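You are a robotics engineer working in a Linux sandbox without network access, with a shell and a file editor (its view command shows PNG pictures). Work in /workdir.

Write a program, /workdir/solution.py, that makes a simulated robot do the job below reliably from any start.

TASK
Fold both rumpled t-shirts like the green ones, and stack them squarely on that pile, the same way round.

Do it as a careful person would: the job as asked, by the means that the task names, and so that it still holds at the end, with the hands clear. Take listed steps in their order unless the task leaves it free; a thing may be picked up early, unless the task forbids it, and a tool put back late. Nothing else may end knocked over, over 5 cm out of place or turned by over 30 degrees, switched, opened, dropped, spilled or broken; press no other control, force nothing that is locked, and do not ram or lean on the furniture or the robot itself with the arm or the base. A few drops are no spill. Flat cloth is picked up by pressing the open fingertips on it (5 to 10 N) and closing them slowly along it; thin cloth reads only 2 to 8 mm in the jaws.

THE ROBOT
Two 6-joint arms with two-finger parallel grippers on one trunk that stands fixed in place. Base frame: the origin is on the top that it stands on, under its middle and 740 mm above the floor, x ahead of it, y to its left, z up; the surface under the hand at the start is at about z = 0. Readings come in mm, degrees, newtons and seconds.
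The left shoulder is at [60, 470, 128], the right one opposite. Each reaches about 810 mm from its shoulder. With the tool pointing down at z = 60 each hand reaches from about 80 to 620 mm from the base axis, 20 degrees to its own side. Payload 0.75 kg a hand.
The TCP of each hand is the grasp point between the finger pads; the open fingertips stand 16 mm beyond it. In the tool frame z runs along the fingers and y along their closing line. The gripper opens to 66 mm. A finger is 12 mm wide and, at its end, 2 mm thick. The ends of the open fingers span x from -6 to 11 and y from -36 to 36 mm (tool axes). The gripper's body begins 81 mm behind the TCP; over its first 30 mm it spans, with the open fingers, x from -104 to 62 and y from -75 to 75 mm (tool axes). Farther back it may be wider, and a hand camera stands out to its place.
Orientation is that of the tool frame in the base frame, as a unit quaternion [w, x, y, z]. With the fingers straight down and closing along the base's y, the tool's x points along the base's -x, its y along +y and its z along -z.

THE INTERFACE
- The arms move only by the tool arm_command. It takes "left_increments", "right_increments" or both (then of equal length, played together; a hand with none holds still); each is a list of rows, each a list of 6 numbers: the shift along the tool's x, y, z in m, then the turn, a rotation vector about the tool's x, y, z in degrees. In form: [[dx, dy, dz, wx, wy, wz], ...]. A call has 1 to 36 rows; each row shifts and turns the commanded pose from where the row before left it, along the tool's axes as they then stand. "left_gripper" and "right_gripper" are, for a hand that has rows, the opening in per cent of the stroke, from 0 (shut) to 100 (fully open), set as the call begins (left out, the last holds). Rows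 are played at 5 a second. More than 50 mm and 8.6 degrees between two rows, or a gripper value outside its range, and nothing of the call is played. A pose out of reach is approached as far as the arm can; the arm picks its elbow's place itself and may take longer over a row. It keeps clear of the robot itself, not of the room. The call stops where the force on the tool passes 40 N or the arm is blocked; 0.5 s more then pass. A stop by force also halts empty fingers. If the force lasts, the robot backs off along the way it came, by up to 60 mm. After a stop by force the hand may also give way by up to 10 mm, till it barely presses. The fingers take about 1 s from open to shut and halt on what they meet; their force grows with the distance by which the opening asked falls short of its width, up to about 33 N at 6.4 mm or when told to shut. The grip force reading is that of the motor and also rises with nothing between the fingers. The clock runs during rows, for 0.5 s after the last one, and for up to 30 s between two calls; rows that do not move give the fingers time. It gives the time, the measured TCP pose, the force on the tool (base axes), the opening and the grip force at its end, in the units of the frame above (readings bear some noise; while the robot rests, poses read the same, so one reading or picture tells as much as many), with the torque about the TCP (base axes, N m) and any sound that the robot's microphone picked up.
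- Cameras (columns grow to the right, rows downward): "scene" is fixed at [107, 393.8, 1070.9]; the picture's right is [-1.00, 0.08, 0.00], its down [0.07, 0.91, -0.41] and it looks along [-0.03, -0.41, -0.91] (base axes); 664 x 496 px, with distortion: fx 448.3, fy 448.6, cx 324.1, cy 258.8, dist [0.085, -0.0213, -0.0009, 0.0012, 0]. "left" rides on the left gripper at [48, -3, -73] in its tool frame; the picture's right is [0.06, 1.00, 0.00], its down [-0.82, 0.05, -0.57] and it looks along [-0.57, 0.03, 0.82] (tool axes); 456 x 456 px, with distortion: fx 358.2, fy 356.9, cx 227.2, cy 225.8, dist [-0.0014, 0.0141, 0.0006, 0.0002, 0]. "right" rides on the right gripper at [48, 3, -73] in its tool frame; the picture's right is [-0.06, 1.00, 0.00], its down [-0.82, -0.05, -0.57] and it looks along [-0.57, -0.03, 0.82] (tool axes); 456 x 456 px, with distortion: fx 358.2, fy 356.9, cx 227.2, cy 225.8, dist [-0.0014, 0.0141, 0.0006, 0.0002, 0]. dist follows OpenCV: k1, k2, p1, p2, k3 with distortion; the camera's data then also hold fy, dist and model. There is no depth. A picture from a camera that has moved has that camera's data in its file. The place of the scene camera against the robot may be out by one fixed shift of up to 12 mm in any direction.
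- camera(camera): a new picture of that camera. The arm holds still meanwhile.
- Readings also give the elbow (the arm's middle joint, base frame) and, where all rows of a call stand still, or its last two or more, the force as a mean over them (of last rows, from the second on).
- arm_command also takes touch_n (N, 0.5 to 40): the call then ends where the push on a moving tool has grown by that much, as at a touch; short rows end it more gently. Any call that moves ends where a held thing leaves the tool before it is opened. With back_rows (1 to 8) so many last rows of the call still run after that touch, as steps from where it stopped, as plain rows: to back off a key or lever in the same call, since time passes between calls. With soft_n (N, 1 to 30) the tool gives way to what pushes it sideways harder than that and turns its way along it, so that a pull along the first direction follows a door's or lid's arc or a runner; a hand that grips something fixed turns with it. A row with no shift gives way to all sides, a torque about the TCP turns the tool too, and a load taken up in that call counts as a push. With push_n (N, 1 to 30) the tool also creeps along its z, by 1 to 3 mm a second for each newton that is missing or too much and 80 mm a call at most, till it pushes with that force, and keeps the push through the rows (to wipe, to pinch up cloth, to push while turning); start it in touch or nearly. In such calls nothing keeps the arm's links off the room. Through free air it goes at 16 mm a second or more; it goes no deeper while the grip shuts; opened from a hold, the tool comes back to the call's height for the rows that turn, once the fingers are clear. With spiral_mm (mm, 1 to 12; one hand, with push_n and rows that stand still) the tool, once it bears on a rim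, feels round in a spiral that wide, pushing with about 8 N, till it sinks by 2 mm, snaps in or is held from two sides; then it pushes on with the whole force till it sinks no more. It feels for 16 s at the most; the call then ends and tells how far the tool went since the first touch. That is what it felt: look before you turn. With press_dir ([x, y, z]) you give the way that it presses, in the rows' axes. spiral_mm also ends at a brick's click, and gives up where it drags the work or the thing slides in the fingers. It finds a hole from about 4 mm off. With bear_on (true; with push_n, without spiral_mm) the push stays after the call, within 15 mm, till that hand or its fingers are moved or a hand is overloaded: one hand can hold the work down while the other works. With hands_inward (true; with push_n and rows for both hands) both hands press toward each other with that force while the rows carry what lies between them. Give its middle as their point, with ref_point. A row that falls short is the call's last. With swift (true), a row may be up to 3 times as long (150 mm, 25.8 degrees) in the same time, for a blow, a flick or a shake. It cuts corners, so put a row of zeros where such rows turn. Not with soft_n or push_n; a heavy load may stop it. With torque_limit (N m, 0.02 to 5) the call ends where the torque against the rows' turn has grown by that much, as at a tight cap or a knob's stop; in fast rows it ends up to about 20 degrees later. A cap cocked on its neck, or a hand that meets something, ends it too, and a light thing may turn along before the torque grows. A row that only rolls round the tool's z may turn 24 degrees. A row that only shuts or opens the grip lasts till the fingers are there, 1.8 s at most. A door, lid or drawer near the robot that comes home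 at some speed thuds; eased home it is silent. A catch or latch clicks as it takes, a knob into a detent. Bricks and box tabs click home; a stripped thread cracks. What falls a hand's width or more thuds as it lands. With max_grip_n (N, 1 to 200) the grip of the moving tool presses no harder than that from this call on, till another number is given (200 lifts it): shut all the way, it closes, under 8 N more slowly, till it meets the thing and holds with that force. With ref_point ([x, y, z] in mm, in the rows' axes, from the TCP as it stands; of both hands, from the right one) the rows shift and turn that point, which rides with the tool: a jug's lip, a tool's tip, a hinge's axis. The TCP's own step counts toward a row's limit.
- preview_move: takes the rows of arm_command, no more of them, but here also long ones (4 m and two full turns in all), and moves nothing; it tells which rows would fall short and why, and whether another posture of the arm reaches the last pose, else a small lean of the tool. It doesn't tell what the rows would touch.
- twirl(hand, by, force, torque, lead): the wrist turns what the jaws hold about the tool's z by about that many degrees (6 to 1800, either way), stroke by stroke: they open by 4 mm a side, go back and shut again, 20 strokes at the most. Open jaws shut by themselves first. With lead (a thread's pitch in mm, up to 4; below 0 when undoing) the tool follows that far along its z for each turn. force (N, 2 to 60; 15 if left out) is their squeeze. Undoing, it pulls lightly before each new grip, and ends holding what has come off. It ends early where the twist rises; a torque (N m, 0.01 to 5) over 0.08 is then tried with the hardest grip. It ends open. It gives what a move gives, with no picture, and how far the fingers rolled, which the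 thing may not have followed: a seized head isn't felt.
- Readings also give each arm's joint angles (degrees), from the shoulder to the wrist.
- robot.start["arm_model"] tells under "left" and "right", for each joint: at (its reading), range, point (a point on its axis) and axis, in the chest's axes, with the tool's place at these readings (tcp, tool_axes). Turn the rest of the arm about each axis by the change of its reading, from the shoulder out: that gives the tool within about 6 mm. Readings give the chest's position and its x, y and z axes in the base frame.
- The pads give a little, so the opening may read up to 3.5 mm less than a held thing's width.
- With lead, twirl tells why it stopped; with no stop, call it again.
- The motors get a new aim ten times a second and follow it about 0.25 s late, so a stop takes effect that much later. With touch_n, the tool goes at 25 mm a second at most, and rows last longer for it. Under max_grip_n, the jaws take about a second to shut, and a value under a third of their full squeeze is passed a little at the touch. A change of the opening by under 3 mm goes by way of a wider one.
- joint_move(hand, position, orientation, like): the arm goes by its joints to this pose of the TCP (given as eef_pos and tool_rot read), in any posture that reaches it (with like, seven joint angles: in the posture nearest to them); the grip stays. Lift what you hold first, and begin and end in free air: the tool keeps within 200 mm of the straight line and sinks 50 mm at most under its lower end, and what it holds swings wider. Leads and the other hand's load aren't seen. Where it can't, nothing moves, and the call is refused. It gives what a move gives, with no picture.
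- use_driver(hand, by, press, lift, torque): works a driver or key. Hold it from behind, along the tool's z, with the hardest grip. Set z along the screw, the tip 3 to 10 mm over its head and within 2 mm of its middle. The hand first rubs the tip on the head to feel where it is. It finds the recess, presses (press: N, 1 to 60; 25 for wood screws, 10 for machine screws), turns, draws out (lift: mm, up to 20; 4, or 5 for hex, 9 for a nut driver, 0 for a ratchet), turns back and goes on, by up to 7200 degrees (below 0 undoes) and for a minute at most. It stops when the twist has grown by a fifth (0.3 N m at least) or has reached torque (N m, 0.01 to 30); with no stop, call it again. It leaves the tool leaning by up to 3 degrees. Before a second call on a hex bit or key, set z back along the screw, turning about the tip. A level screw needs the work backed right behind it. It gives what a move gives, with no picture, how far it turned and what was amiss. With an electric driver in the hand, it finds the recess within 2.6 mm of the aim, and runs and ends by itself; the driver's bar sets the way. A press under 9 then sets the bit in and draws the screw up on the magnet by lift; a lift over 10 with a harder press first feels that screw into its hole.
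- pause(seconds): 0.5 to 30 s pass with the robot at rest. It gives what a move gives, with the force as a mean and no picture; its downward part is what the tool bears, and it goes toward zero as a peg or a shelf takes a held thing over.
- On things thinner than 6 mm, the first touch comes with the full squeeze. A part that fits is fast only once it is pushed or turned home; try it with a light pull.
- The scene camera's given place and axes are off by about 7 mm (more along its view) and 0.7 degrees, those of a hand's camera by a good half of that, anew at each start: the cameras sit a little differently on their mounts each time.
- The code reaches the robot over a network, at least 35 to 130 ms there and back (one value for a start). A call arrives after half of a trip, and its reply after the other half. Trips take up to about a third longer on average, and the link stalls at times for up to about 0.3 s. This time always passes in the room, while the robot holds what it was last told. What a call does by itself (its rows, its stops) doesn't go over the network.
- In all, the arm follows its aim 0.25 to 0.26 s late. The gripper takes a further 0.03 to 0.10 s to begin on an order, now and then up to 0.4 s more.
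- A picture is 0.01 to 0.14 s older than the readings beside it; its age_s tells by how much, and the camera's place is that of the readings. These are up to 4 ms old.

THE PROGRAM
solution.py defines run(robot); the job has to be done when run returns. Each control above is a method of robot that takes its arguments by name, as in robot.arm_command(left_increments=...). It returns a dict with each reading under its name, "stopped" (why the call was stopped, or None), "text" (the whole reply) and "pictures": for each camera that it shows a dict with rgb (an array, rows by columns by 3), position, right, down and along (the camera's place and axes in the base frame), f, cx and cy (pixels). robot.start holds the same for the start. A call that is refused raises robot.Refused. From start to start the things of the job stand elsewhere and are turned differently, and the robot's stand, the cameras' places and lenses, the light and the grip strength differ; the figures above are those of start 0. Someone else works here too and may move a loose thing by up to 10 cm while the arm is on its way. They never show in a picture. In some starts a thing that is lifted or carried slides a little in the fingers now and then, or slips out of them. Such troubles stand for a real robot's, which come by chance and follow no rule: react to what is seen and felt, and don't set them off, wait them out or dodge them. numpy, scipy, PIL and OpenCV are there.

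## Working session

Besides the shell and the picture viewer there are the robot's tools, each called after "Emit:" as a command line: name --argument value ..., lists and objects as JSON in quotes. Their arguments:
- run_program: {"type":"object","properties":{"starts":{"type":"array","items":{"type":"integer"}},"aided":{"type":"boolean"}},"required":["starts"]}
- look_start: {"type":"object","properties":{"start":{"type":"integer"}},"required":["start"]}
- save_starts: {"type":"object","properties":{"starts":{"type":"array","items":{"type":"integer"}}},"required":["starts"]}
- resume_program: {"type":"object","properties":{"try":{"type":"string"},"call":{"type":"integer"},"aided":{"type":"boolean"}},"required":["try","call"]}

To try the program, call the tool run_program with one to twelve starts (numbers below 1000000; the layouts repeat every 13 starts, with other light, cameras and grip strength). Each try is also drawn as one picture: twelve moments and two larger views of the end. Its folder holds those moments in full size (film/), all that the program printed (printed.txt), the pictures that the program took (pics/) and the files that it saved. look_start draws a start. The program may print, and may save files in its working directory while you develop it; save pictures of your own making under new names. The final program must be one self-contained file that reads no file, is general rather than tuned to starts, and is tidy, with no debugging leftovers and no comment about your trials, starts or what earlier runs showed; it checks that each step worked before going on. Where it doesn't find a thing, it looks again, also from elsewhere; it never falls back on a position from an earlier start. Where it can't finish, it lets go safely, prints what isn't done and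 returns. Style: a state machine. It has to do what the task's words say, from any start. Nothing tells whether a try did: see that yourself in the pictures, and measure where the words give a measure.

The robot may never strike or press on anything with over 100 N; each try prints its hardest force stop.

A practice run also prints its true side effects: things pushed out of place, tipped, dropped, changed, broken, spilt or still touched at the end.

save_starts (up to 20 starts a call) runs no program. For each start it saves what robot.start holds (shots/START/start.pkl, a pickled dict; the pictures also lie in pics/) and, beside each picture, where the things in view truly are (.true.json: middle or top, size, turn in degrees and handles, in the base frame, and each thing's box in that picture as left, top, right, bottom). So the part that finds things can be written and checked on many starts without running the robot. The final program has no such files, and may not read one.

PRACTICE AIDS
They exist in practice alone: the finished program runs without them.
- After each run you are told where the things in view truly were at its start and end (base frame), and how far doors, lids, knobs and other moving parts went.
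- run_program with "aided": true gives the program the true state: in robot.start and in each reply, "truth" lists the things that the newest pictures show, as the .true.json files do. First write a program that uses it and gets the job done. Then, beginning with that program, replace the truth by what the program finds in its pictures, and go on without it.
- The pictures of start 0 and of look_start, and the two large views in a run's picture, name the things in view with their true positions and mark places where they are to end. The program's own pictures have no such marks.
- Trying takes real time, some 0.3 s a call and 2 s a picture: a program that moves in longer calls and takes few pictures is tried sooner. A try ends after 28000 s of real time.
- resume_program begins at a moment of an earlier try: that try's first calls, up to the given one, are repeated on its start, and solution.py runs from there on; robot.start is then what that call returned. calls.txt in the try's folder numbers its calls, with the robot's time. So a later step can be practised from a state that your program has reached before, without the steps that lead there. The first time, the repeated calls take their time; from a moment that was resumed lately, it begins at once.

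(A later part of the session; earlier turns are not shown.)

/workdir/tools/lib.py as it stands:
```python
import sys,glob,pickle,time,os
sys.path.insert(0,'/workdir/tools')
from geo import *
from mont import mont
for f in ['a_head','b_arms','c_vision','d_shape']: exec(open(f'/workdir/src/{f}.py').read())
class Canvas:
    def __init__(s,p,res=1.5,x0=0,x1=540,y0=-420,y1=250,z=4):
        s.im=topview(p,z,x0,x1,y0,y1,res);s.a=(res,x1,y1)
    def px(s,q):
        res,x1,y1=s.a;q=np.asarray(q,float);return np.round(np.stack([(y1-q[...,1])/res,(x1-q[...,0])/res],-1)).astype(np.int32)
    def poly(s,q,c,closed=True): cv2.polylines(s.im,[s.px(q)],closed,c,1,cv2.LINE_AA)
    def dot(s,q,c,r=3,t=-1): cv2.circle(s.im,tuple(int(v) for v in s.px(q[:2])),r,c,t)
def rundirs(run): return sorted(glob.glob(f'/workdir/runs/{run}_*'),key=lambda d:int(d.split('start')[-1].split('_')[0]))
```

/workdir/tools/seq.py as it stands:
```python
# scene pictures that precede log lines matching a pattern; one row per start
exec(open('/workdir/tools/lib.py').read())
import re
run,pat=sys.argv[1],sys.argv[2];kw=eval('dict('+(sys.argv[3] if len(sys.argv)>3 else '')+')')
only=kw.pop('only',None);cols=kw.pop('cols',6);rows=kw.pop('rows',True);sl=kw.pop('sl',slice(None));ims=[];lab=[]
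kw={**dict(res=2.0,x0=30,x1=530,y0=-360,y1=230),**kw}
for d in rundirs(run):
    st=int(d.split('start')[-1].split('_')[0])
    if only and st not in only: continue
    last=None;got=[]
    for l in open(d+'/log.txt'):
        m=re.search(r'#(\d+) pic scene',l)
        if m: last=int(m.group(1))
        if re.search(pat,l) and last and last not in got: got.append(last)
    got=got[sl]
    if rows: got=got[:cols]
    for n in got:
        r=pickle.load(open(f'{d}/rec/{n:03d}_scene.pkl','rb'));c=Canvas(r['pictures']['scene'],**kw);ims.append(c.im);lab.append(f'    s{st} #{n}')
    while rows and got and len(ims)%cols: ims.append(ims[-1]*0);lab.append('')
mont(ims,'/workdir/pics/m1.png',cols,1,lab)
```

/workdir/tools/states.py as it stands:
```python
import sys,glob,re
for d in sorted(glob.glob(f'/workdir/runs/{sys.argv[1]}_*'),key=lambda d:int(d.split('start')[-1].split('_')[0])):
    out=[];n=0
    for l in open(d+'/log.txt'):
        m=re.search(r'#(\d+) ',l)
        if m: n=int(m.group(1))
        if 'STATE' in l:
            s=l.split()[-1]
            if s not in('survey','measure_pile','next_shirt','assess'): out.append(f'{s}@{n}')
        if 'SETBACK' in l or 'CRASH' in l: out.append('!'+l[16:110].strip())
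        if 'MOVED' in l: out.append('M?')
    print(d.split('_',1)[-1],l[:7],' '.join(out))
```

Emit:
run_program --starts '[24,25,26,27,28,29,30,31,32,33,34,35]' --aided true

```text
start 24: the program ran to its end; ended at 318 s after 212 calls; force stops 1, the hardest at 40 N; side effects: none; picture: runs/014_start24/film.png
truly, at the start (base frame, mm): yellow t-shirt middle [297.0, -391.0, 22.0], its own corners (two of the hem, then the upper outer ends) [[320.0, -361.0, 6.0], [342.0, -365.0, 2.0], [259.0, -349.0, 3.0], [382.0, -411.0, 1.0]], the middle of its top edge [263.0, -423.0, 4.0], 25% lying open; blue t-shirt middle [40.0, 232.0, 22.0], its own corners (two of the hem, then the upper outer ends) [[125.0, 253.0, 2.0], [32.0, 316.0, 1.0], [-24.0, 292.0, 1.0], [151.0, 184.0, 1.0]], the middle of its top edge [-20.0, 224.0, 2.0], 26% lying open; folded green t-shirt middle [350.0, 294.0, 30.0], turned 91.0 degrees; folded green t-shirt middle [344.0, 288.0, 10.0], turned 89.0 degrees; red plug middle [292.0, -699.0, 7.0], turned 0.0 degrees
truly, at the end (base frame, mm): yellow t-shirt middle [348.0, -484.0, 20.0], its own corners (two of the hem, then the upper outer ends) [[366.0, -459.0, 8.0], [386.0, -461.0, 2.0], [306.0, -430.0, 5.0], [425.0, -481.0, 1.0]], the middle of its top edge [296.0, -516.0, 4.0], 25% lying open; blue t-shirt middle [229.0, 11.0, 7.0], its own corners (two of the hem, then the upper outer ends) [[288.0, -190.0, 19.0], [117.0, -136.0, 2.0], [89.0, 89.0, 2.0], [266.0, 78.0, 5.0]], the middle of its top edge [256.0, 187.0, 2.0], 73% lying open; folded green t-shirt middle [349.0, 294.0, 30.0], turned 91.0 degrees; folded green t-shirt middle [343.0, 289.0, 10.0], turned 88.0 degrees; red plug middle [292.0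, -699.0, 7.0], turned 0.0 degrees

start 25: the program ran to its end; ended at 342 s after 256 calls; force stops 0; side effects: none; picture: runs/014_start25/film.png
truly, at the start (base frame, mm): yellow t-shirt middle [340.0, -459.0, 22.0], its own corners (two of the hem, then the upper outer ends) [[365.0, -432.0, 6.0], [387.0, -437.0, 2.0], [306.0, -414.0, 3.0], [422.0, -487.0, 1.0]], the middle of its top edge [303.0, -487.0, 4.0], 25% lying open; blue t-shirt middle [26.0, 257.0, 22.0], its own corners (two of the hem, then the upper outer ends) [[108.0, 283.0, 2.0], [12.0, 340.0, 1.0], [-42.0, 313.0, 1.0], [139.0, 216.0, 1.0]], the middle of its top edge [-35.0, 245.0, 2.0], 26% lying open; folded green t-shirt middle [350.0, 294.0, 30.0], turned 91.0 degrees; folded green t-shirt middle [344.0, 288.0, 10.0], turned 89.0 degrees; red plug middle [292.0, -699.0, 7.0], turned 0.0 degrees
truly, at the end (base frame, mm): yellow t-shirt middle [340.0, -459.0, 22.0], its own corners (two of the hem, then the upper outer ends) [[365.0, -432.0, 6.0], [387.0, -437.0, 2.0], [306.0, -414.0, 3.0], [422.0, -487.0, 1.0]], the middle of its top edge [303.0, -487.0, 4.0], 25% lying open; blue t-shirt middle [266.0, -34.0, 6.0], its own corners (two of the hem, then the upper outer ends) [[159.0, 191.0, 2.0], [348.0, -2.0, 1.0], [167.0, -269.0, 6.0], [439.0, 82.0, 7.0]], the middle of its top edge [370.0, -144.0, 2.0], 69% lying open; folded green t-shirt middle [333.0, 283.0, 30.0], turned 95.0 degrees; folded green t-shirt middle [331.0, 280.0, 10.0], turned 92.0 degrees; grey plug middle [433.0, -706.0, 6.0], turned 0.0 degrees; red plug middle [292.0, -699.0, 7.0], turned 0.0 degrees

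start 26: the program ran to its end; ended at 70 s after 55 calls; force stops 3, the hardest at 56 N; side effects: none; picture: runs/014_start26/film.png
truly, at the start (base frame, mm): yellow t-shirt middle [265.0, -373.0, 22.0], its own corners (two of the hem, then the upper outer ends) [[300.0, -359.0, 6.0], [317.0, -372.0, 2.0], [253.0, -318.0, 3.0], [328.0, -432.0, 1.0]], the middle of its top edge [220.0, -383.0, 4.0], 25% lying open; blue t-shirt middle [33.0, 242.0, 22.0], its own corners (two of the hem, then the upper outer ends) [[116.0, 265.0, 2.0], [22.0, 325.0, 1.0], [-33.0, 300.0, 1.0], [145.0, 197.0, 1.0]], the middle of its top edge [-28.0, 232.0, 2.0], 25% lying open; folded green t-shirt middle [350.0, 294.0, 30.0], turned 91.0 degrees; folded green t-shirt middle [344.0, 288.0, 10.0], turned 89.0 degrees; grey plug middle [433.0, -706.0, 6.0], turned 0.0 degrees
truly, at the end (base frame, mm): yellow t-shirt middle [352.0, -461.0, 20.0], its own corners (two of the hem, then the upper outer ends) [[378.0, -441.0, 9.0], [392.0, -457.0, 2.0], [350.0, -388.0, 3.0], [401.0, -511.0, 1.0]], the middle of its top edge [292.0, -457.0, 4.0], 26% lying open; blue t-shirt middle [27.0, 244.0, 22.0], its own corners (two of the hem, then the upper outer ends) [[116.0, 263.0, 2.0], [25.0, 329.0, 1.0], [-33.0, 309.0, 1.0], [132.0, 183.0, 1.0]], the middle of its top edge [-34.0, 242.0, 2.0], 26% lying open; folded green t-shirt middle [349.0, 295.0, 30.0], turned 91.0 degrees; folded green t-shirt middle [343.0, 290.0, 10.0], turned 88.0 degrees

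start 27: the program ran to its end; ended at 336 s after 258 calls; force stops 0; side effects: none; picture: runs/014_start27/film.png
truly, at the start (base frame, mm): yellow t-shirt middle [287.0, -356.0, 22.0], its own corners (two of the hem, then the upper outer ends) [[317.0, -332.0, 6.0], [337.0, -341.0, 2.0], [261.0, -305.0, 3.0], [363.0, -396.0, 1.0]], the middle of its top edge [246.0, -377.0, 4.0], 25% lying open; blue t-shirt middle [74.0, 215.0, 22.0], its own corners (two of the hem, then the upper outer ends) [[157.0, 189.0, 2.0], [110.0, 291.0, 1.0], [51.0, 300.0, 1.0], [143.0, 116.0, 1.0]], the middle of its top edge [18.0, 240.0, 2.0], 26% lying open; folded green t-shirt middle [350.0, 294.0, 30.0], turned 91.0 degrees; folded green t-shirt middle [344.0, 288.0, 10.0], turned 89.0 degrees; red plug middle [292.0, -699.0, 7.0], turned 0.0 degrees; grey plug middle [433.0, -706.0, 6.0], turned 0.0 degrees; blue plug middle [386.0, -731.0, 7.0], turned 0.0 degrees
truly, at the end (base frame, mm): yellow t-shirt middle [367.0, -483.0, 19.0], its own corners (two of the hem, then the upper outer ends) [[391.0, -454.0, 5.0], [414.0, -450.0, 1.0], [369.0, -378.0, 1.0], [413.0, -531.0, 1.0]], the middle of its top edge [301.0, -474.0, 4.0], 27% lying open; blue t-shirt middle [229.0, -47.0, 6.0], its own corners (two of the hem, then the upper outer ends) [[204.0, -287.0, 2.0], [371.0, -70.0, 13.0], [221.0, 158.0, 8.0], [373.0, -127.0, 4.0]], the middle of its top edge [263.0, 80.0, 2.0], 55% lying open; folded green t-shirt middle [348.0, 296.0, 30.0], turned 91.0 degrees; folded green t-shirt middle [342.0, 290.0, 10.0], turned 89.0 degrees

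start 28: the program ran to its end; ended at 332 s after 228 calls; force stops 0; side effects: none; picture: runs/014_start28/film.png
truly, at the start (base frame, mm): yellow t-shirt middle [377.0, -374.0, 22.0], its own corners (two of the hem, then the upper outer ends) [[409.0, -353.0, 6.0], [428.0, -363.0, 2.0], [355.0, -322.0, 3.0], [451.0, -420.0, 1.0]], the middle of its top edge [335.0, -393.0, 4.0], 25% lying open; blue t-shirt middle [82.0, 243.0, 22.0], its own corners (two of the hem, then the upper outer ends) [[167.0, 226.0, 2.0], [110.0, 322.0, 1.0], [49.0, 324.0, 1.0], [163.0, 153.0, 1.0]], the middle of its top edge [24.0, 261.0, 2.0], 25% lying open; folded green t-shirt middle [350.0, 294.0, 30.0], turned 91.0 degrees; folded green t-shirt middle [344.0, 289.0, 10.0], turned 89.0 degrees; red plug middle [292.0, -698.0, 7.0], turned 0.0 degrees; grey plug middle [433.0, -705.0, 6.0], turned 0.0 degrees; blue plug middle [386.0, -730.0, 7.0], turned 0.0 degrees; black plug middle [339.0, -740.0, 6.0], turned 0.0 degrees
truly, at the end (base frame, mm): yellow t-shirt middle [373.0, -453.0, 20.0], its own corners (two of the hem, then the upper outer ends) [[407.0, -433.0, 6.0], [425.0, -443.0, 2.0], [342.0, -369.0, 3.0], [454.0, -484.0, 1.0]], the middle of its top edge [323.0, -463.0, 4.0], 26% lying open; blue t-shirt middle [288.0, -72.0, 5.0], its own corners (two of the hem, then the upper outer ends) [[119.0, -198.0, 23.0], [129.0, 79.0, 20.0], [410.0, 65.0, 20.0], [369.0, -224.0, 21.0]], the middle of its top edge [462.0, -88.0, 2.0], 85% lying open; folded green t-shirt middle [348.0, 295.0, 30.0], turned 92.0 degrees; folded green t-shirt middle [342.0, 290.0, 10.0], turned 89.0 degrees; grey plug middle [433.0, -705.0, 6.0], turned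 0.0 degrees; red plug middle [292.0, -698.0, 7.0], turned 0.0 degrees

start 29: the program ran to its end; ended at 305 s after 232 calls; force stops 0; side effects: none; picture: runs/014_start29/film.png
truly, at the start (base frame, mm): yellow t-shirt middle [385.0, -447.0, 22.0], its own corners (two of the hem, then the upper outer ends) [[417.0, -427.0, 6.0], [436.0, -437.0, 2.0], [364.0, -395.0, 3.0], [458.0, -494.0, 1.0]], the middle of its top edge [342.0, -465.0, 4.0], 25% lying open; blue t-shirt middle [88.0, 241.0, 22.0], its own corners (two of the hem, then the upper outer ends) [[175.0, 244.0, 2.0], [97.0, 325.0, 1.0], [38.0, 314.0, 1.0], [186.0, 171.0, 1.0]], the middle of its top edge [27.0, 246.0, 2.0], 25% lying open; folded green t-shirt middle [350.0, 294.0, 30.0], turned 91.0 degrees; folded green t-shirt middle [344.0, 288.0, 10.0], turned 89.0 degrees; red plug middle [292.0, -699.0, 7.0], turned 0.0 degrees; grey plug middle [433.0, -706.0, 6.0], turned 0.0 degrees; blue plug middle [386.0, -731.0, 7.0], turned 0.0 degrees; black plug middle [339.0, -741.0, 6.0], turned 0.0 degrees
truly, at the end (base frame, mm): yellow t-shirt middle [385.0, -447.0, 22.0], its own corners (two of the hem, then the upper outer ends) [[417.0, -427.0, 6.0], [436.0, -437.0, 2.0], [364.0, -395.0, 3.0], [458.0, -494.0, 1.0]], the middle of its top edge [342.0, -465.0, 4.0], 25% lying open; blue t-shirt middle [427.0, 297.0, 53.0], its own corners (two of the hem, then the upper outer ends) [[367.0, 283.0, 60.0], [359.0, 296.0, 68.0], [427.0, 316.0, 52.0], [420.0, 194.0, 51.0]], the middle of its top edge [389.0, 301.0, 81.0], 20% lying open; folded green t-shirt middle [345.0, 294.0, 30.0], turned 95.0 degrees; folded green t-shirt middle [341.0, 289.0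, 10.0], turned 90.0 degrees

start 30: the program ran to its end; ended at 329 s after 251 calls; force stops 0; side effects: none; picture: runs/014_start30/film.png
truly, at the start (base frame, mm): yellow t-shirt middle [330.0, -370.0, 22.0], its own corners (two of the hem, then the upper outer ends) [[353.0, -340.0, 6.0], [375.0, -343.0, 2.0], [292.0, -329.0, 3.0], [415.0, -389.0, 1.0]], the middle of its top edge [296.0, -402.0, 4.0], 25% lying open; blue t-shirt middle [41.0, 238.0, 22.0], its own corners (two of the hem, then the upper outer ends) [[127.0, 253.0, 2.0], [38.0, 322.0, 1.0], [-19.0, 302.0, 1.0], [149.0, 183.0, 1.0]], the middle of its top edge [-20.0, 234.0, 2.0], 25% lying open; folded green t-shirt middle [350.0, 294.0, 30.0], turned 91.0 degrees; folded green t-shirt middle [344.0, 288.0, 10.0], turned 89.0 degrees; red plug middle [292.0, -699.0, 7.0], turned 0.0 degrees; grey plug middle [433.0, -706.0, 6.0], turned 0.0 degrees; blue plug middle [386.0, -731.0, 7.0], turned 0.0 degrees; black plug middle [339.0, -741.0, 6.0], turned 0.0 degrees
truly, at the end (base frame, mm): yellow t-shirt middle [351.0, -447.0, 20.0], its own corners (two of the hem, then the upper outer ends) [[367.0, -417.0, 9.0], [385.0, -417.0, 2.0], [304.0, -392.0, 3.0], [435.0, -451.0, 1.0]], the middle of its top edge [314.0, -481.0, 4.0], 25% lying open; blue t-shirt middle [243.0, 7.0, 4.0], its own corners (two of the hem, then the upper outer ends) [[118.0, -205.0, 2.0], [396.0, -178.0, 14.0], [366.0, 88.0, 22.0], [17.0, 80.0, 7.0]], the middle of its top edge [227.0, 182.0, 2.0], 95% lying open; folded green t-shirt middle [349.0, 295.0, 30.0], turned 91.0 degrees; folded green t-shirt middle [343.0, 289.0, 10.0], turned 88.0 degrees; red plug middle [292.0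, -699.0, 7.0], turned 0.0 degrees; blue plug middle [386.0, -731.0, 7.0], turned 0.0 degrees; black plug middle [339.0, -741.0, 6.0], turned 0.0 degrees

start 31: the program ran to its end; ended at 315 s after 215 calls; force stops 0; side effects: none; picture: runs/014_start31/film.png
truly, at the start (base frame, mm): yellow t-shirt middle [312.0, -364.0, 22.0], its own corners (two of the hem, then the upper outer ends) [[346.0, -347.0, 6.0], [364.0, -359.0, 2.0], [296.0, -310.0, 3.0], [380.0, -418.0, 1.0]], the middle of its top edge [268.0, -378.0, 4.0], 25% lying open; blue t-shirt middle [85.0, 235.0, 22.0], its own corners (two of the hem, then the upper outer ends) [[172.0, 228.0, 2.0], [104.0, 318.0, 1.0], [44.0, 313.0, 1.0], [175.0, 154.0, 1.0]], the middle of its top edge [25.0, 248.0, 2.0], 25% lying open; folded green t-shirt middle [350.0, 294.0, 30.0], turned 91.0 degrees; folded green t-shirt middle [344.0, 288.0, 10.0], turned 89.0 degrees; red plug middle [292.0, -699.0, 7.0], turned 0.0 degrees
truly, at the end (base frame, mm): yellow t-shirt middle [339.0, -456.0, 21.0], its own corners (two of the hem, then the upper outer ends) [[367.0, -438.0, 10.0], [384.0, -444.0, 2.0], [326.0, -392.0, 5.0], [409.0, -490.0, 1.0]], the middle of its top edge [285.0, -470.0, 5.0], 24% lying open; blue t-shirt middle [257.0, -76.0, 4.0], its own corners (two of the hem, then the upper outer ends) [[62.0, -218.0, 24.0], [73.0, 55.0, 20.0], [369.0, 74.0, 23.0], [368.0, -242.0, 19.0]], the middle of its top edge [429.0, -67.0, 2.0], 92% lying open; folded green t-shirt middle [349.0, 315.0, 30.0], turned 92.0 degrees; folded green t-shirt middle [343.0, 298.0, 10.0], turned 89.0 degrees; grey plug middle [433.0, -706.0, 6.0], turned 0.0 degrees; red plug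 middle [292.0, -699.0, 7.0], turned 0.0 degrees; blue plug middle [386.0, -731.0, 7.0], turned 0.0 degrees; black plug middle [339.0, -741.0, 6.0], turned 0.0 degrees

start 32: the program ran to its end; ended at 346 s after 253 calls; force stops 1, the hardest at 43 N; side effects: tee pile was pushed out of place; picture: runs/014_start32/film.png
truly, at the start (base frame, mm): yellow t-shirt middle [303.0, -458.0, 22.0], its own corners (two of the hem, then the upper outer ends) [[337.0, -441.0, 6.0], [355.0, -454.0, 2.0], [289.0, -403.0, 3.0], [369.0, -514.0, 1.0]], the middle of its top edge [258.0, -470.0, 4.0], 25% lying open; blue t-shirt middle [86.0, 204.0, 22.0], its own corners (two of the hem, then the upper outer ends) [[170.0, 183.0, 2.0], [118.0, 282.0, 1.0], [58.0, 287.0, 1.0], [161.0, 109.0, 1.0]], the middle of its top edge [29.0, 226.0, 2.0], 26% lying open; folded green t-shirt middle [350.0, 294.0, 30.0], turned 91.0 degrees; folded green t-shirt middle [344.0, 288.0, 10.0], turned 89.0 degrees; red plug middle [292.0, -699.0, 7.0], turned 0.0 degrees; grey plug middle [433.0, -706.0, 6.0], turned 0.0 degrees; blue plug middle [386.0, -731.0, 7.0], turned 0.0 degrees; black plug middle [339.0, -741.0, 6.0], turned 0.0 degrees
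truly, at the end (base frame, mm): yellow t-shirt middle [303.0, -458.0, 22.0], its own corners (two of the hem, then the upper outer ends) [[337.0, -441.0, 6.0], [355.0, -454.0, 2.0], [289.0, -403.0, 3.0], [369.0, -514.0, 1.0]], the middle of its top edge [258.0, -470.0, 4.0], 25% lying open; blue t-shirt middle [247.0, -78.0, 8.0], its own corners (two of the hem, then the upper outer ends) [[168.0, 162.0, 5.0], [382.0, -2.0, 15.0], [221.0, -253.0, 4.0], [409.0, -40.0, 8.0]], the middle of its top edge [252.0, -219.0, 2.0], 53% lying open; folded green t-shirt middle [295.0, 336.0, 30.0], turned 98.0 degrees; folded green t-shirt middle [295.0, 323.0, 10.0], turned 93.0 degrees; red plug middle [292.0, -699.0, 7.0], turned 0.0 degrees; blue plug middle [386.0, -731.0, 7.0], turned 0.0 degrees; black plug middle [339.0, -741.0, 6.0], turned 0.0 degrees

start 33: the program ran to its end; ended at 339 s after 254 calls; force stops 0; side effects: none; picture: runs/014_start33/film.png
truly, at the start (base frame, mm): yellow t-shirt middle [319.0, -372.0, 22.0], its own corners (two of the hem, then the upper outer ends) [[351.0, -351.0, 6.0], [370.0, -361.0, 2.0], [297.0, -320.0, 3.0], [392.0, -418.0, 1.0]], the middle of its top edge [277.0, -391.0, 4.0], 25% lying open; blue t-shirt middle [73.0, 216.0, 22.0], its own corners (two of the hem, then the upper outer ends) [[157.0, 193.0, 2.0], [106.0, 293.0, 1.0], [46.0, 300.0, 1.0], [147.0, 120.0, 1.0]], the middle of its top edge [16.0, 239.0, 2.0], 26% lying open; folded green t-shirt middle [350.0, 294.0, 30.0], turned 91.0 degrees; folded green t-shirt middle [344.0, 288.0, 10.0], turned 89.0 degrees
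truly, at the end (base frame, mm): yellow t-shirt middle [351.0, -466.0, 20.0], its own corners (two of the hem, then the upper outer ends) [[372.0, -448.0, 10.0], [392.0, -455.0, 2.0], [320.0, -377.0, 4.0], [422.0, -490.0, 1.0]], the middle of its top edge [290.0, -485.0, 4.0], 26% lying open; blue t-shirt middle [233.0, -12.0, 9.0], its own corners (two of the hem, then the upper outer ends) [[364.0, -97.0, 10.0], [169.0, -242.0, 11.0], [392.0, -52.0, 7.0], [247.0, 128.0, 1.0]], the middle of its top edge [247.0, 134.0, 15.0], 54% lying open; folded green t-shirt middle [349.0, 295.0, 30.0], turned 91.0 degrees; folded green t-shirt middle [343.0, 289.0, 10.0], turned 88.0 degrees; grey plug middle [433.0, -706.0, 6.0], turned 0.0 degrees; red plug middle [292.0, -699.0, 7.0], turned 0.0 degrees

start 34: the program ran to its end; ended at 254 s after 213 calls; force stops 0; side effects: tee blue on the floor; picture: runs/014_start34/film.png
truly, at the start (base frame, mm): yellow t-shirt middle [277.0, -397.0, 22.0], its own corners (two of the hem, then the upper outer ends) [[314.0, -389.0, 6.0], [328.0, -405.0, 2.0], [274.0, -341.0, 3.0], [330.0, -466.0, 1.0]], the middle of its top edge [231.0, -400.0, 4.0], 25% lying open; blue t-shirt middle [83.0, 235.0, 22.0], its own corners (two of the hem, then the upper outer ends) [[169.0, 243.0, 2.0], [88.0, 319.0, 1.0], [29.0, 305.0, 1.0], [185.0, 170.0, 1.0]], the middle of its top edge [22.0, 237.0, 2.0], 26% lying open; folded green t-shirt middle [350.0, 294.0, 30.0], turned 91.0 degrees; folded green t-shirt middle [344.0, 288.0, 10.0], turned 89.0 degrees; grey plug middle [433.0, -706.0, 6.0], turned 0.0 degrees; blue plug middle [386.0, -731.0, 7.0], turned 0.0 degrees; black plug middle [339.0, -741.0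, 6.0], turned 0.0 degrees
truly, at the end (base frame, mm): yellow t-shirt middle [343.0, -476.0, 20.0], its own corners (two of the hem, then the upper outer ends) [[370.0, -462.0, 7.0], [383.0, -478.0, 2.0], [347.0, -406.0, 3.0], [384.0, -537.0, 1.0]], the middle of its top edge [285.0, -470.0, 5.0], 25% lying open; blue t-shirt middle [489.0, 331.0, -727.0], its own corners (two of the hem, then the upper outer ends) [[683.0, 328.0, -728.0], [593.0, 369.0, -738.0], [383.0, 447.0, -739.0], [523.0, 206.0, -739.0]], the middle of its top edge [417.0, 252.0, -739.0], 51% lying open; folded green t-shirt middle [348.0, 295.0, 30.0], turned 92.0 degrees; folded green t-shirt middle [342.0, 290.0, 10.0], turned 89.0 degrees; blue plug middle [386.0, -731.0, 7.0], turned 0.0 degrees; black plug middle [339.0, -741.0, 6.0], turned 0.0 degrees

start 35: the program ran to its end; ended at 329 s after 234 calls; force stops 0; side effects: none; picture: runs/014_start35/film.png
truly, at the start (base frame, mm): yellow t-shirt middle [324.0, -480.0, 22.0], its own corners (two of the hem, then the upper outer ends) [[358.0, -464.0, 6.0], [376.0, -477.0, 2.0], [310.0, -425.0, 3.0], [390.0, -536.0, 1.0]], the middle of its top edge [279.0, -492.0, 4.0], 25% lying open; blue t-shirt middle [92.0, 243.0, 22.0], its own corners (two of the hem, then the upper outer ends) [[178.0, 228.0, 2.0], [119.0, 323.0, 1.0], [58.0, 324.0, 1.0], [174.0, 154.0, 1.0]], the middle of its top edge [33.0, 260.0, 2.0], 26% lying open; folded green t-shirt middle [350.0, 294.0, 30.0], turned 91.0 degrees; folded green t-shirt middle [344.0, 288.0, 10.0], turned 89.0 degrees; red plug middle [292.0, -699.0, 7.0], turned 0.0 degrees; grey plug middle [433.0, -706.0, 6.0], turned 0.0 degrees; blue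 plug middle [386.0, -731.0, 7.0], turned 0.0 degrees; black plug middle [339.0, -741.0, 6.0], turned 0.0 degrees
truly, at the end (base frame, mm): yellow t-shirt middle [324.0, -480.0, 22.0], its own corners (two of the hem, then the upper outer ends) [[358.0, -464.0, 6.0], [376.0, -477.0, 2.0], [310.0, -425.0, 3.0], [390.0, -536.0, 1.0]], the middle of its top edge [279.0, -492.0, 4.0], 25% lying open; blue t-shirt middle [252.0, -39.0, 4.0], its own corners (two of the hem, then the upper outer ends) [[323.0, 137.0, 22.0], [87.0, 123.0, 3.0], [96.0, -198.0, 19.0], [484.0, -61.0, 9.0]], the middle of its top edge [298.0, -208.0, 2.0], 91% lying open; folded green t-shirt middle [349.0, 295.0, 30.0], turned 91.0 degrees; folded green t-shirt middle [342.0, 290.0, 10.0], turned 88.0 degrees; blue plug middle [386.0, -731.0, 7.0], turned 0.0 degrees; black plug middle [339.0, -741.0, 6.0], turned 0.0 degrees
```

```bash
cd /workdir; ls runs | tail -2; python3 tools/states.py 014
```

```text
014_start34
014_start35
start24 [ 2302] make_room@14 make_room@25 unfurl@29 !Blocked('stopped in row 3 (left hand): the force on the tool passed its limit at 40 N (the rea unfurl@39 open_out@73 M? open_out@90 M? open_out@107 M? !Blocked('a pose was out of reach') unfurl@119 open_out@153 spread@170 fold_side@194 finish@210
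start25 [ 2531] make_room@14 unfurl@17 open_out@51 open_out@68 spread@85 fold_side@109 fold_side@125 swing_strip@143 fold_in_half@153 stack@179 M? !Blocked('a pose was out of reach') unfurl@201 !Setback('the left hand caught no cloth') unfurl@211 finish@254
start26 [  336] make_room@11 make_room@22 unfurl@25 !Blocked('stopped in row 3 (left hand): the force on the tool passed its limit at 50 N (the rea unfurl@35 !Blocked('stopped in row 3 (left hand): the force on the tool passed its limit at 46 N (the rea unfurl@45 !Blocked('stopped in row 3 (left hand): the force on the tool passed its limit at 56 N (the rea finish@53
start27 [ 2412] make_room@14 make_room@25 make_room@36 unfurl@40 open_out@74 open_out@91 spread@108 fold_side@132 fold_side@148 swing_strip@166 fold_in_half@176 stack@202 !Blocked('a pose was out of reach') unfurl@224 M? finish@256
start28 [ 2418] make_room@14 make_room@25 unfurl@28 open_out@73 unfurl@90 open_out@124 M? spread@141 !Blocked('a pose was out of reach') unfurl@160 open_out@194 open_out@211 finish@226
start29 [ 2249] make_room@14 unfurl@17 open_out@62 M? open_out@79 spread@96 fold_side@120 fold_side@136 swing_strip@154 fold_in_half@164 stack@190 !Blocked('a pose was out of reach') unfurl@212 !Setback('the left hand caught no cloth') unfurl@222 !Setback('the left hand caught no cloth') finish@230
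start30 [ 2428] make_room@12 make_room@23 unfurl@26 spread@60 fold_side@84 fold_side@100 swing_strip@118 fold_in_half@128 stack@154 M? !Blocked('a pose was out of reach') unfurl@176 M? open_out@210 spread@227 finish@249
start31 [ 2376] make_room@14 make_room@25 unfurl@28 spread@62 fold_side@86 fold_side@102 swing_strip@120 fold_in_half@130 !Setback('the left hand caught no cloth') open_out@147 unfurl@147 open_out@181 open_out@198 finish@213
start32 [ 2460] make_room@12 unfurl@15 open_out@49 open_out@66 spread@83 M? fold_side@107 M? fold_side@123 swing_strip@141 fold_in_half@151 stack@177 M? !Blocked('a pose was out of reach') unfurl@205 !Blocked('stopped in row 4 (left hand): the force on the tool passed its limit at 43 N (the rea unfurl@219 finish@251
start33 [ 2489] make_room@11 make_room@22 unfurl@25 open_out@70 open_out@87 spread@104 fold_side@128 fold_side@144 swing_strip@162 fold_in_half@172 stack@198 !Blocked('a pose was out of reach') unfurl@220 finish@252
start34 [ 1734] make_room@12 make_room@23 unfurl@26 open_out@60 spread@77 fold_side@101 fold_side@117 swing_strip@135 fold_in_half@145 stack@171 !Blocked('a pose was out of reach') !Setback('a shirt is not to be seen') !Setback('a shirt is not to be seen') finish@211
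start35 [ 2294] make_room@11 unfurl@14 open_out@48 open_out@65 !Blocked('a pose was out of reach') open_out@80 spread@97 fold_side@121 fold_side@137 swing_strip@155 fold_in_half@165 !Blocked('stopped in row 4 (right hand): the held thing left the tool; the commanded pose is no open_out@183 unfurl@183 M? open_out@217 finish@232
```

```bash
cd /workdir; grep -h -B2 "out of reach," runs/014_*/log.txt | cut -c9-330; python3 tools/seq.py 014 'STATE (spread|fold_side)|\] frame|\] strip|\] packet' 'cols=6,res=2.4,only=(24,25,27,29,30,31,32,33,34,35),x0=-10'
```

```text
   #115 t=177.6 l n=20 p=[277.7, 71.8, 323.1] F=[0.3, -1.5, -1.6] o=3.4 ff=29.7  
   #115 t=177.6 r n=20 p=[299.9, -284.6, 329.5] F=[-0.2, 0.0, -1.7] o=2.8 ff=29.8  
      text: left hand out of reach, approached as far as the arm can: row 19 (row 19: joint 6 at its end (1 is at the shoulder); short by 4.0 mm and 1.0 degrees) | stops so far: 1, the hardest at 40 N

   #197 t=256.1 l n=19 p=[403.2, 351.0, 225.3] F=[-1.7, -0.4, -1.7] o=5.8 ff=24.1  
   #197 t=256.1 r n=19 p=[396.6, 223.6, 188.9] F=[0.7, -0.6, 0.9] o=6.5 ff=13.4  
      text: right hand out of reach, approached as far as the arm can: row 16 (row 16: the arm can't take that pose from this posture; short by 6.0 mm and 6.0 degrees)

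   #220 t=278.6 l n=18 p=[409.8, 344.5, 230.6] F=[-3.2, -0.7, -2.6] o=6.0 ff=33.3  
   #220 t=278.6 r n=18 p=[402.0, 210.9, 198.1] F=[-4.7, -2.8, 1.4] o=3.2 ff=33.3  
      text: right hand out of reach, approached as far as the arm can: row 16 (row 16: the arm can't take that pose from this posture; short by 4.0 mm and 6.0 degrees)

   #156 t=225.8 l n=7 p=[322.2, -224.7, 321.5] F=[0.0, -8.9, -1.4] o=2.2 ff=33.1  
   #156 t=225.8 r n=7 p=[114.5, -207.6, 364.5] F=[2.2, 2.8, 2.4] o=2.2 ff=32.8  
      text: left hand out of reach, approached as far as the arm can: row 2 (row 2: the arm can't take that pose from this posture; short by 6.0 mm and 4.0 degrees)

   #208 t=276.9 l n=19 p=[415.5, 342.7, 219.3] F=[3.1, -2.1, 0.3] o=4.4 ff=27.4  
   #208 t=276.9 r n=19 p=[396.4, 218.1, 197.7] F=[-1.2, -0.4, 0.7] o=4.9 ff=27.0  
      text: right hand out of reach, approached as far as the arm can: row 17 (row 17: the arm can't take that pose from this posture; short by 4.0 mm and 6.0 degrees)

   #172 t=217.6 l n=18 p=[414.1, 336.7, 223.6] F=[1.9, -0.4, -1.1] o=5.2 ff=27.1  
   #172 t=217.6 r n=18 p=[407.2, 217.8, 197.6] F=[-1.2, -0.5, 1.4] o=5.5 ff=27.0  
      text: right hand out of reach, approached as far as the arm can: row 16 (row 16: the arm can't take that pose from this posture; short by 4.0 mm and 4.0 degrees)

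   #195 t=263.2 l n=19 p=[410.0, 339.2, 215.0] F=[2.6, 0.1, -0.2] o=5.9 ff=29.2  
   #195 t=263.2 r n=19 p=[407.5, 213.0, 192.9] F=[-3.2, -2.5, 1.7] o=4.7 ff=29.0  
      text: right hand out of reach, approached as far as the arm can: row 16 (row 16: the arm can't take that pose from this posture; short by 6.0 mm and 6.0 degrees)

   #216 t=281.8 l n=17 p=[416.1, 327.6, 233.8] F=[0.1, -0.8, -0.2] o=4.9 ff=32.9  
   #216 t=281.8 r n=17 p=[416.0, 204.4, 206.5] F=[-3.5, -1.4, 2.5] o=3.0 ff=32.8  
      text: right hand out of reach, approached as far as the arm can: row 14 (row 14: the arm can't take that pose from this posture; short by 6.0 mm and 7.0 degrees)

   #189 t=232.7 l n=18 p=[420.6, 328.5, 231.9] F=[0.4, 0.7, -0.9] o=4.0 ff=32.4  
   #189 t=232.7 r n=18 p=[412.6, 205.1, 208.8] F=[0.1, -0.1, 0.6] o=3.2 ff=33.2  
      text: right hand out of reach, approached as far as the arm can: row 15 (row 15: the arm can't take that pose from this posture; short by 5.0 mm and 5.0 degrees)

   #76 t=113.0 l n=21 p=[108.3, 47.8, 23.5] F=[2.8, -1.6, 12.8] o=2.7 ff=22.1  
   #76 t=113.0 r n=21 p=[97.2, -169.7, 20.9] F=[1.8, 0.9, 6.9] o=2.3 ff=22.2  
      text: left hand out of reach, approached as far as the arm can: row 21 (row 21: the arm would meet the robot's body; short by 8.0 mm and 0.0 degrees)
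```

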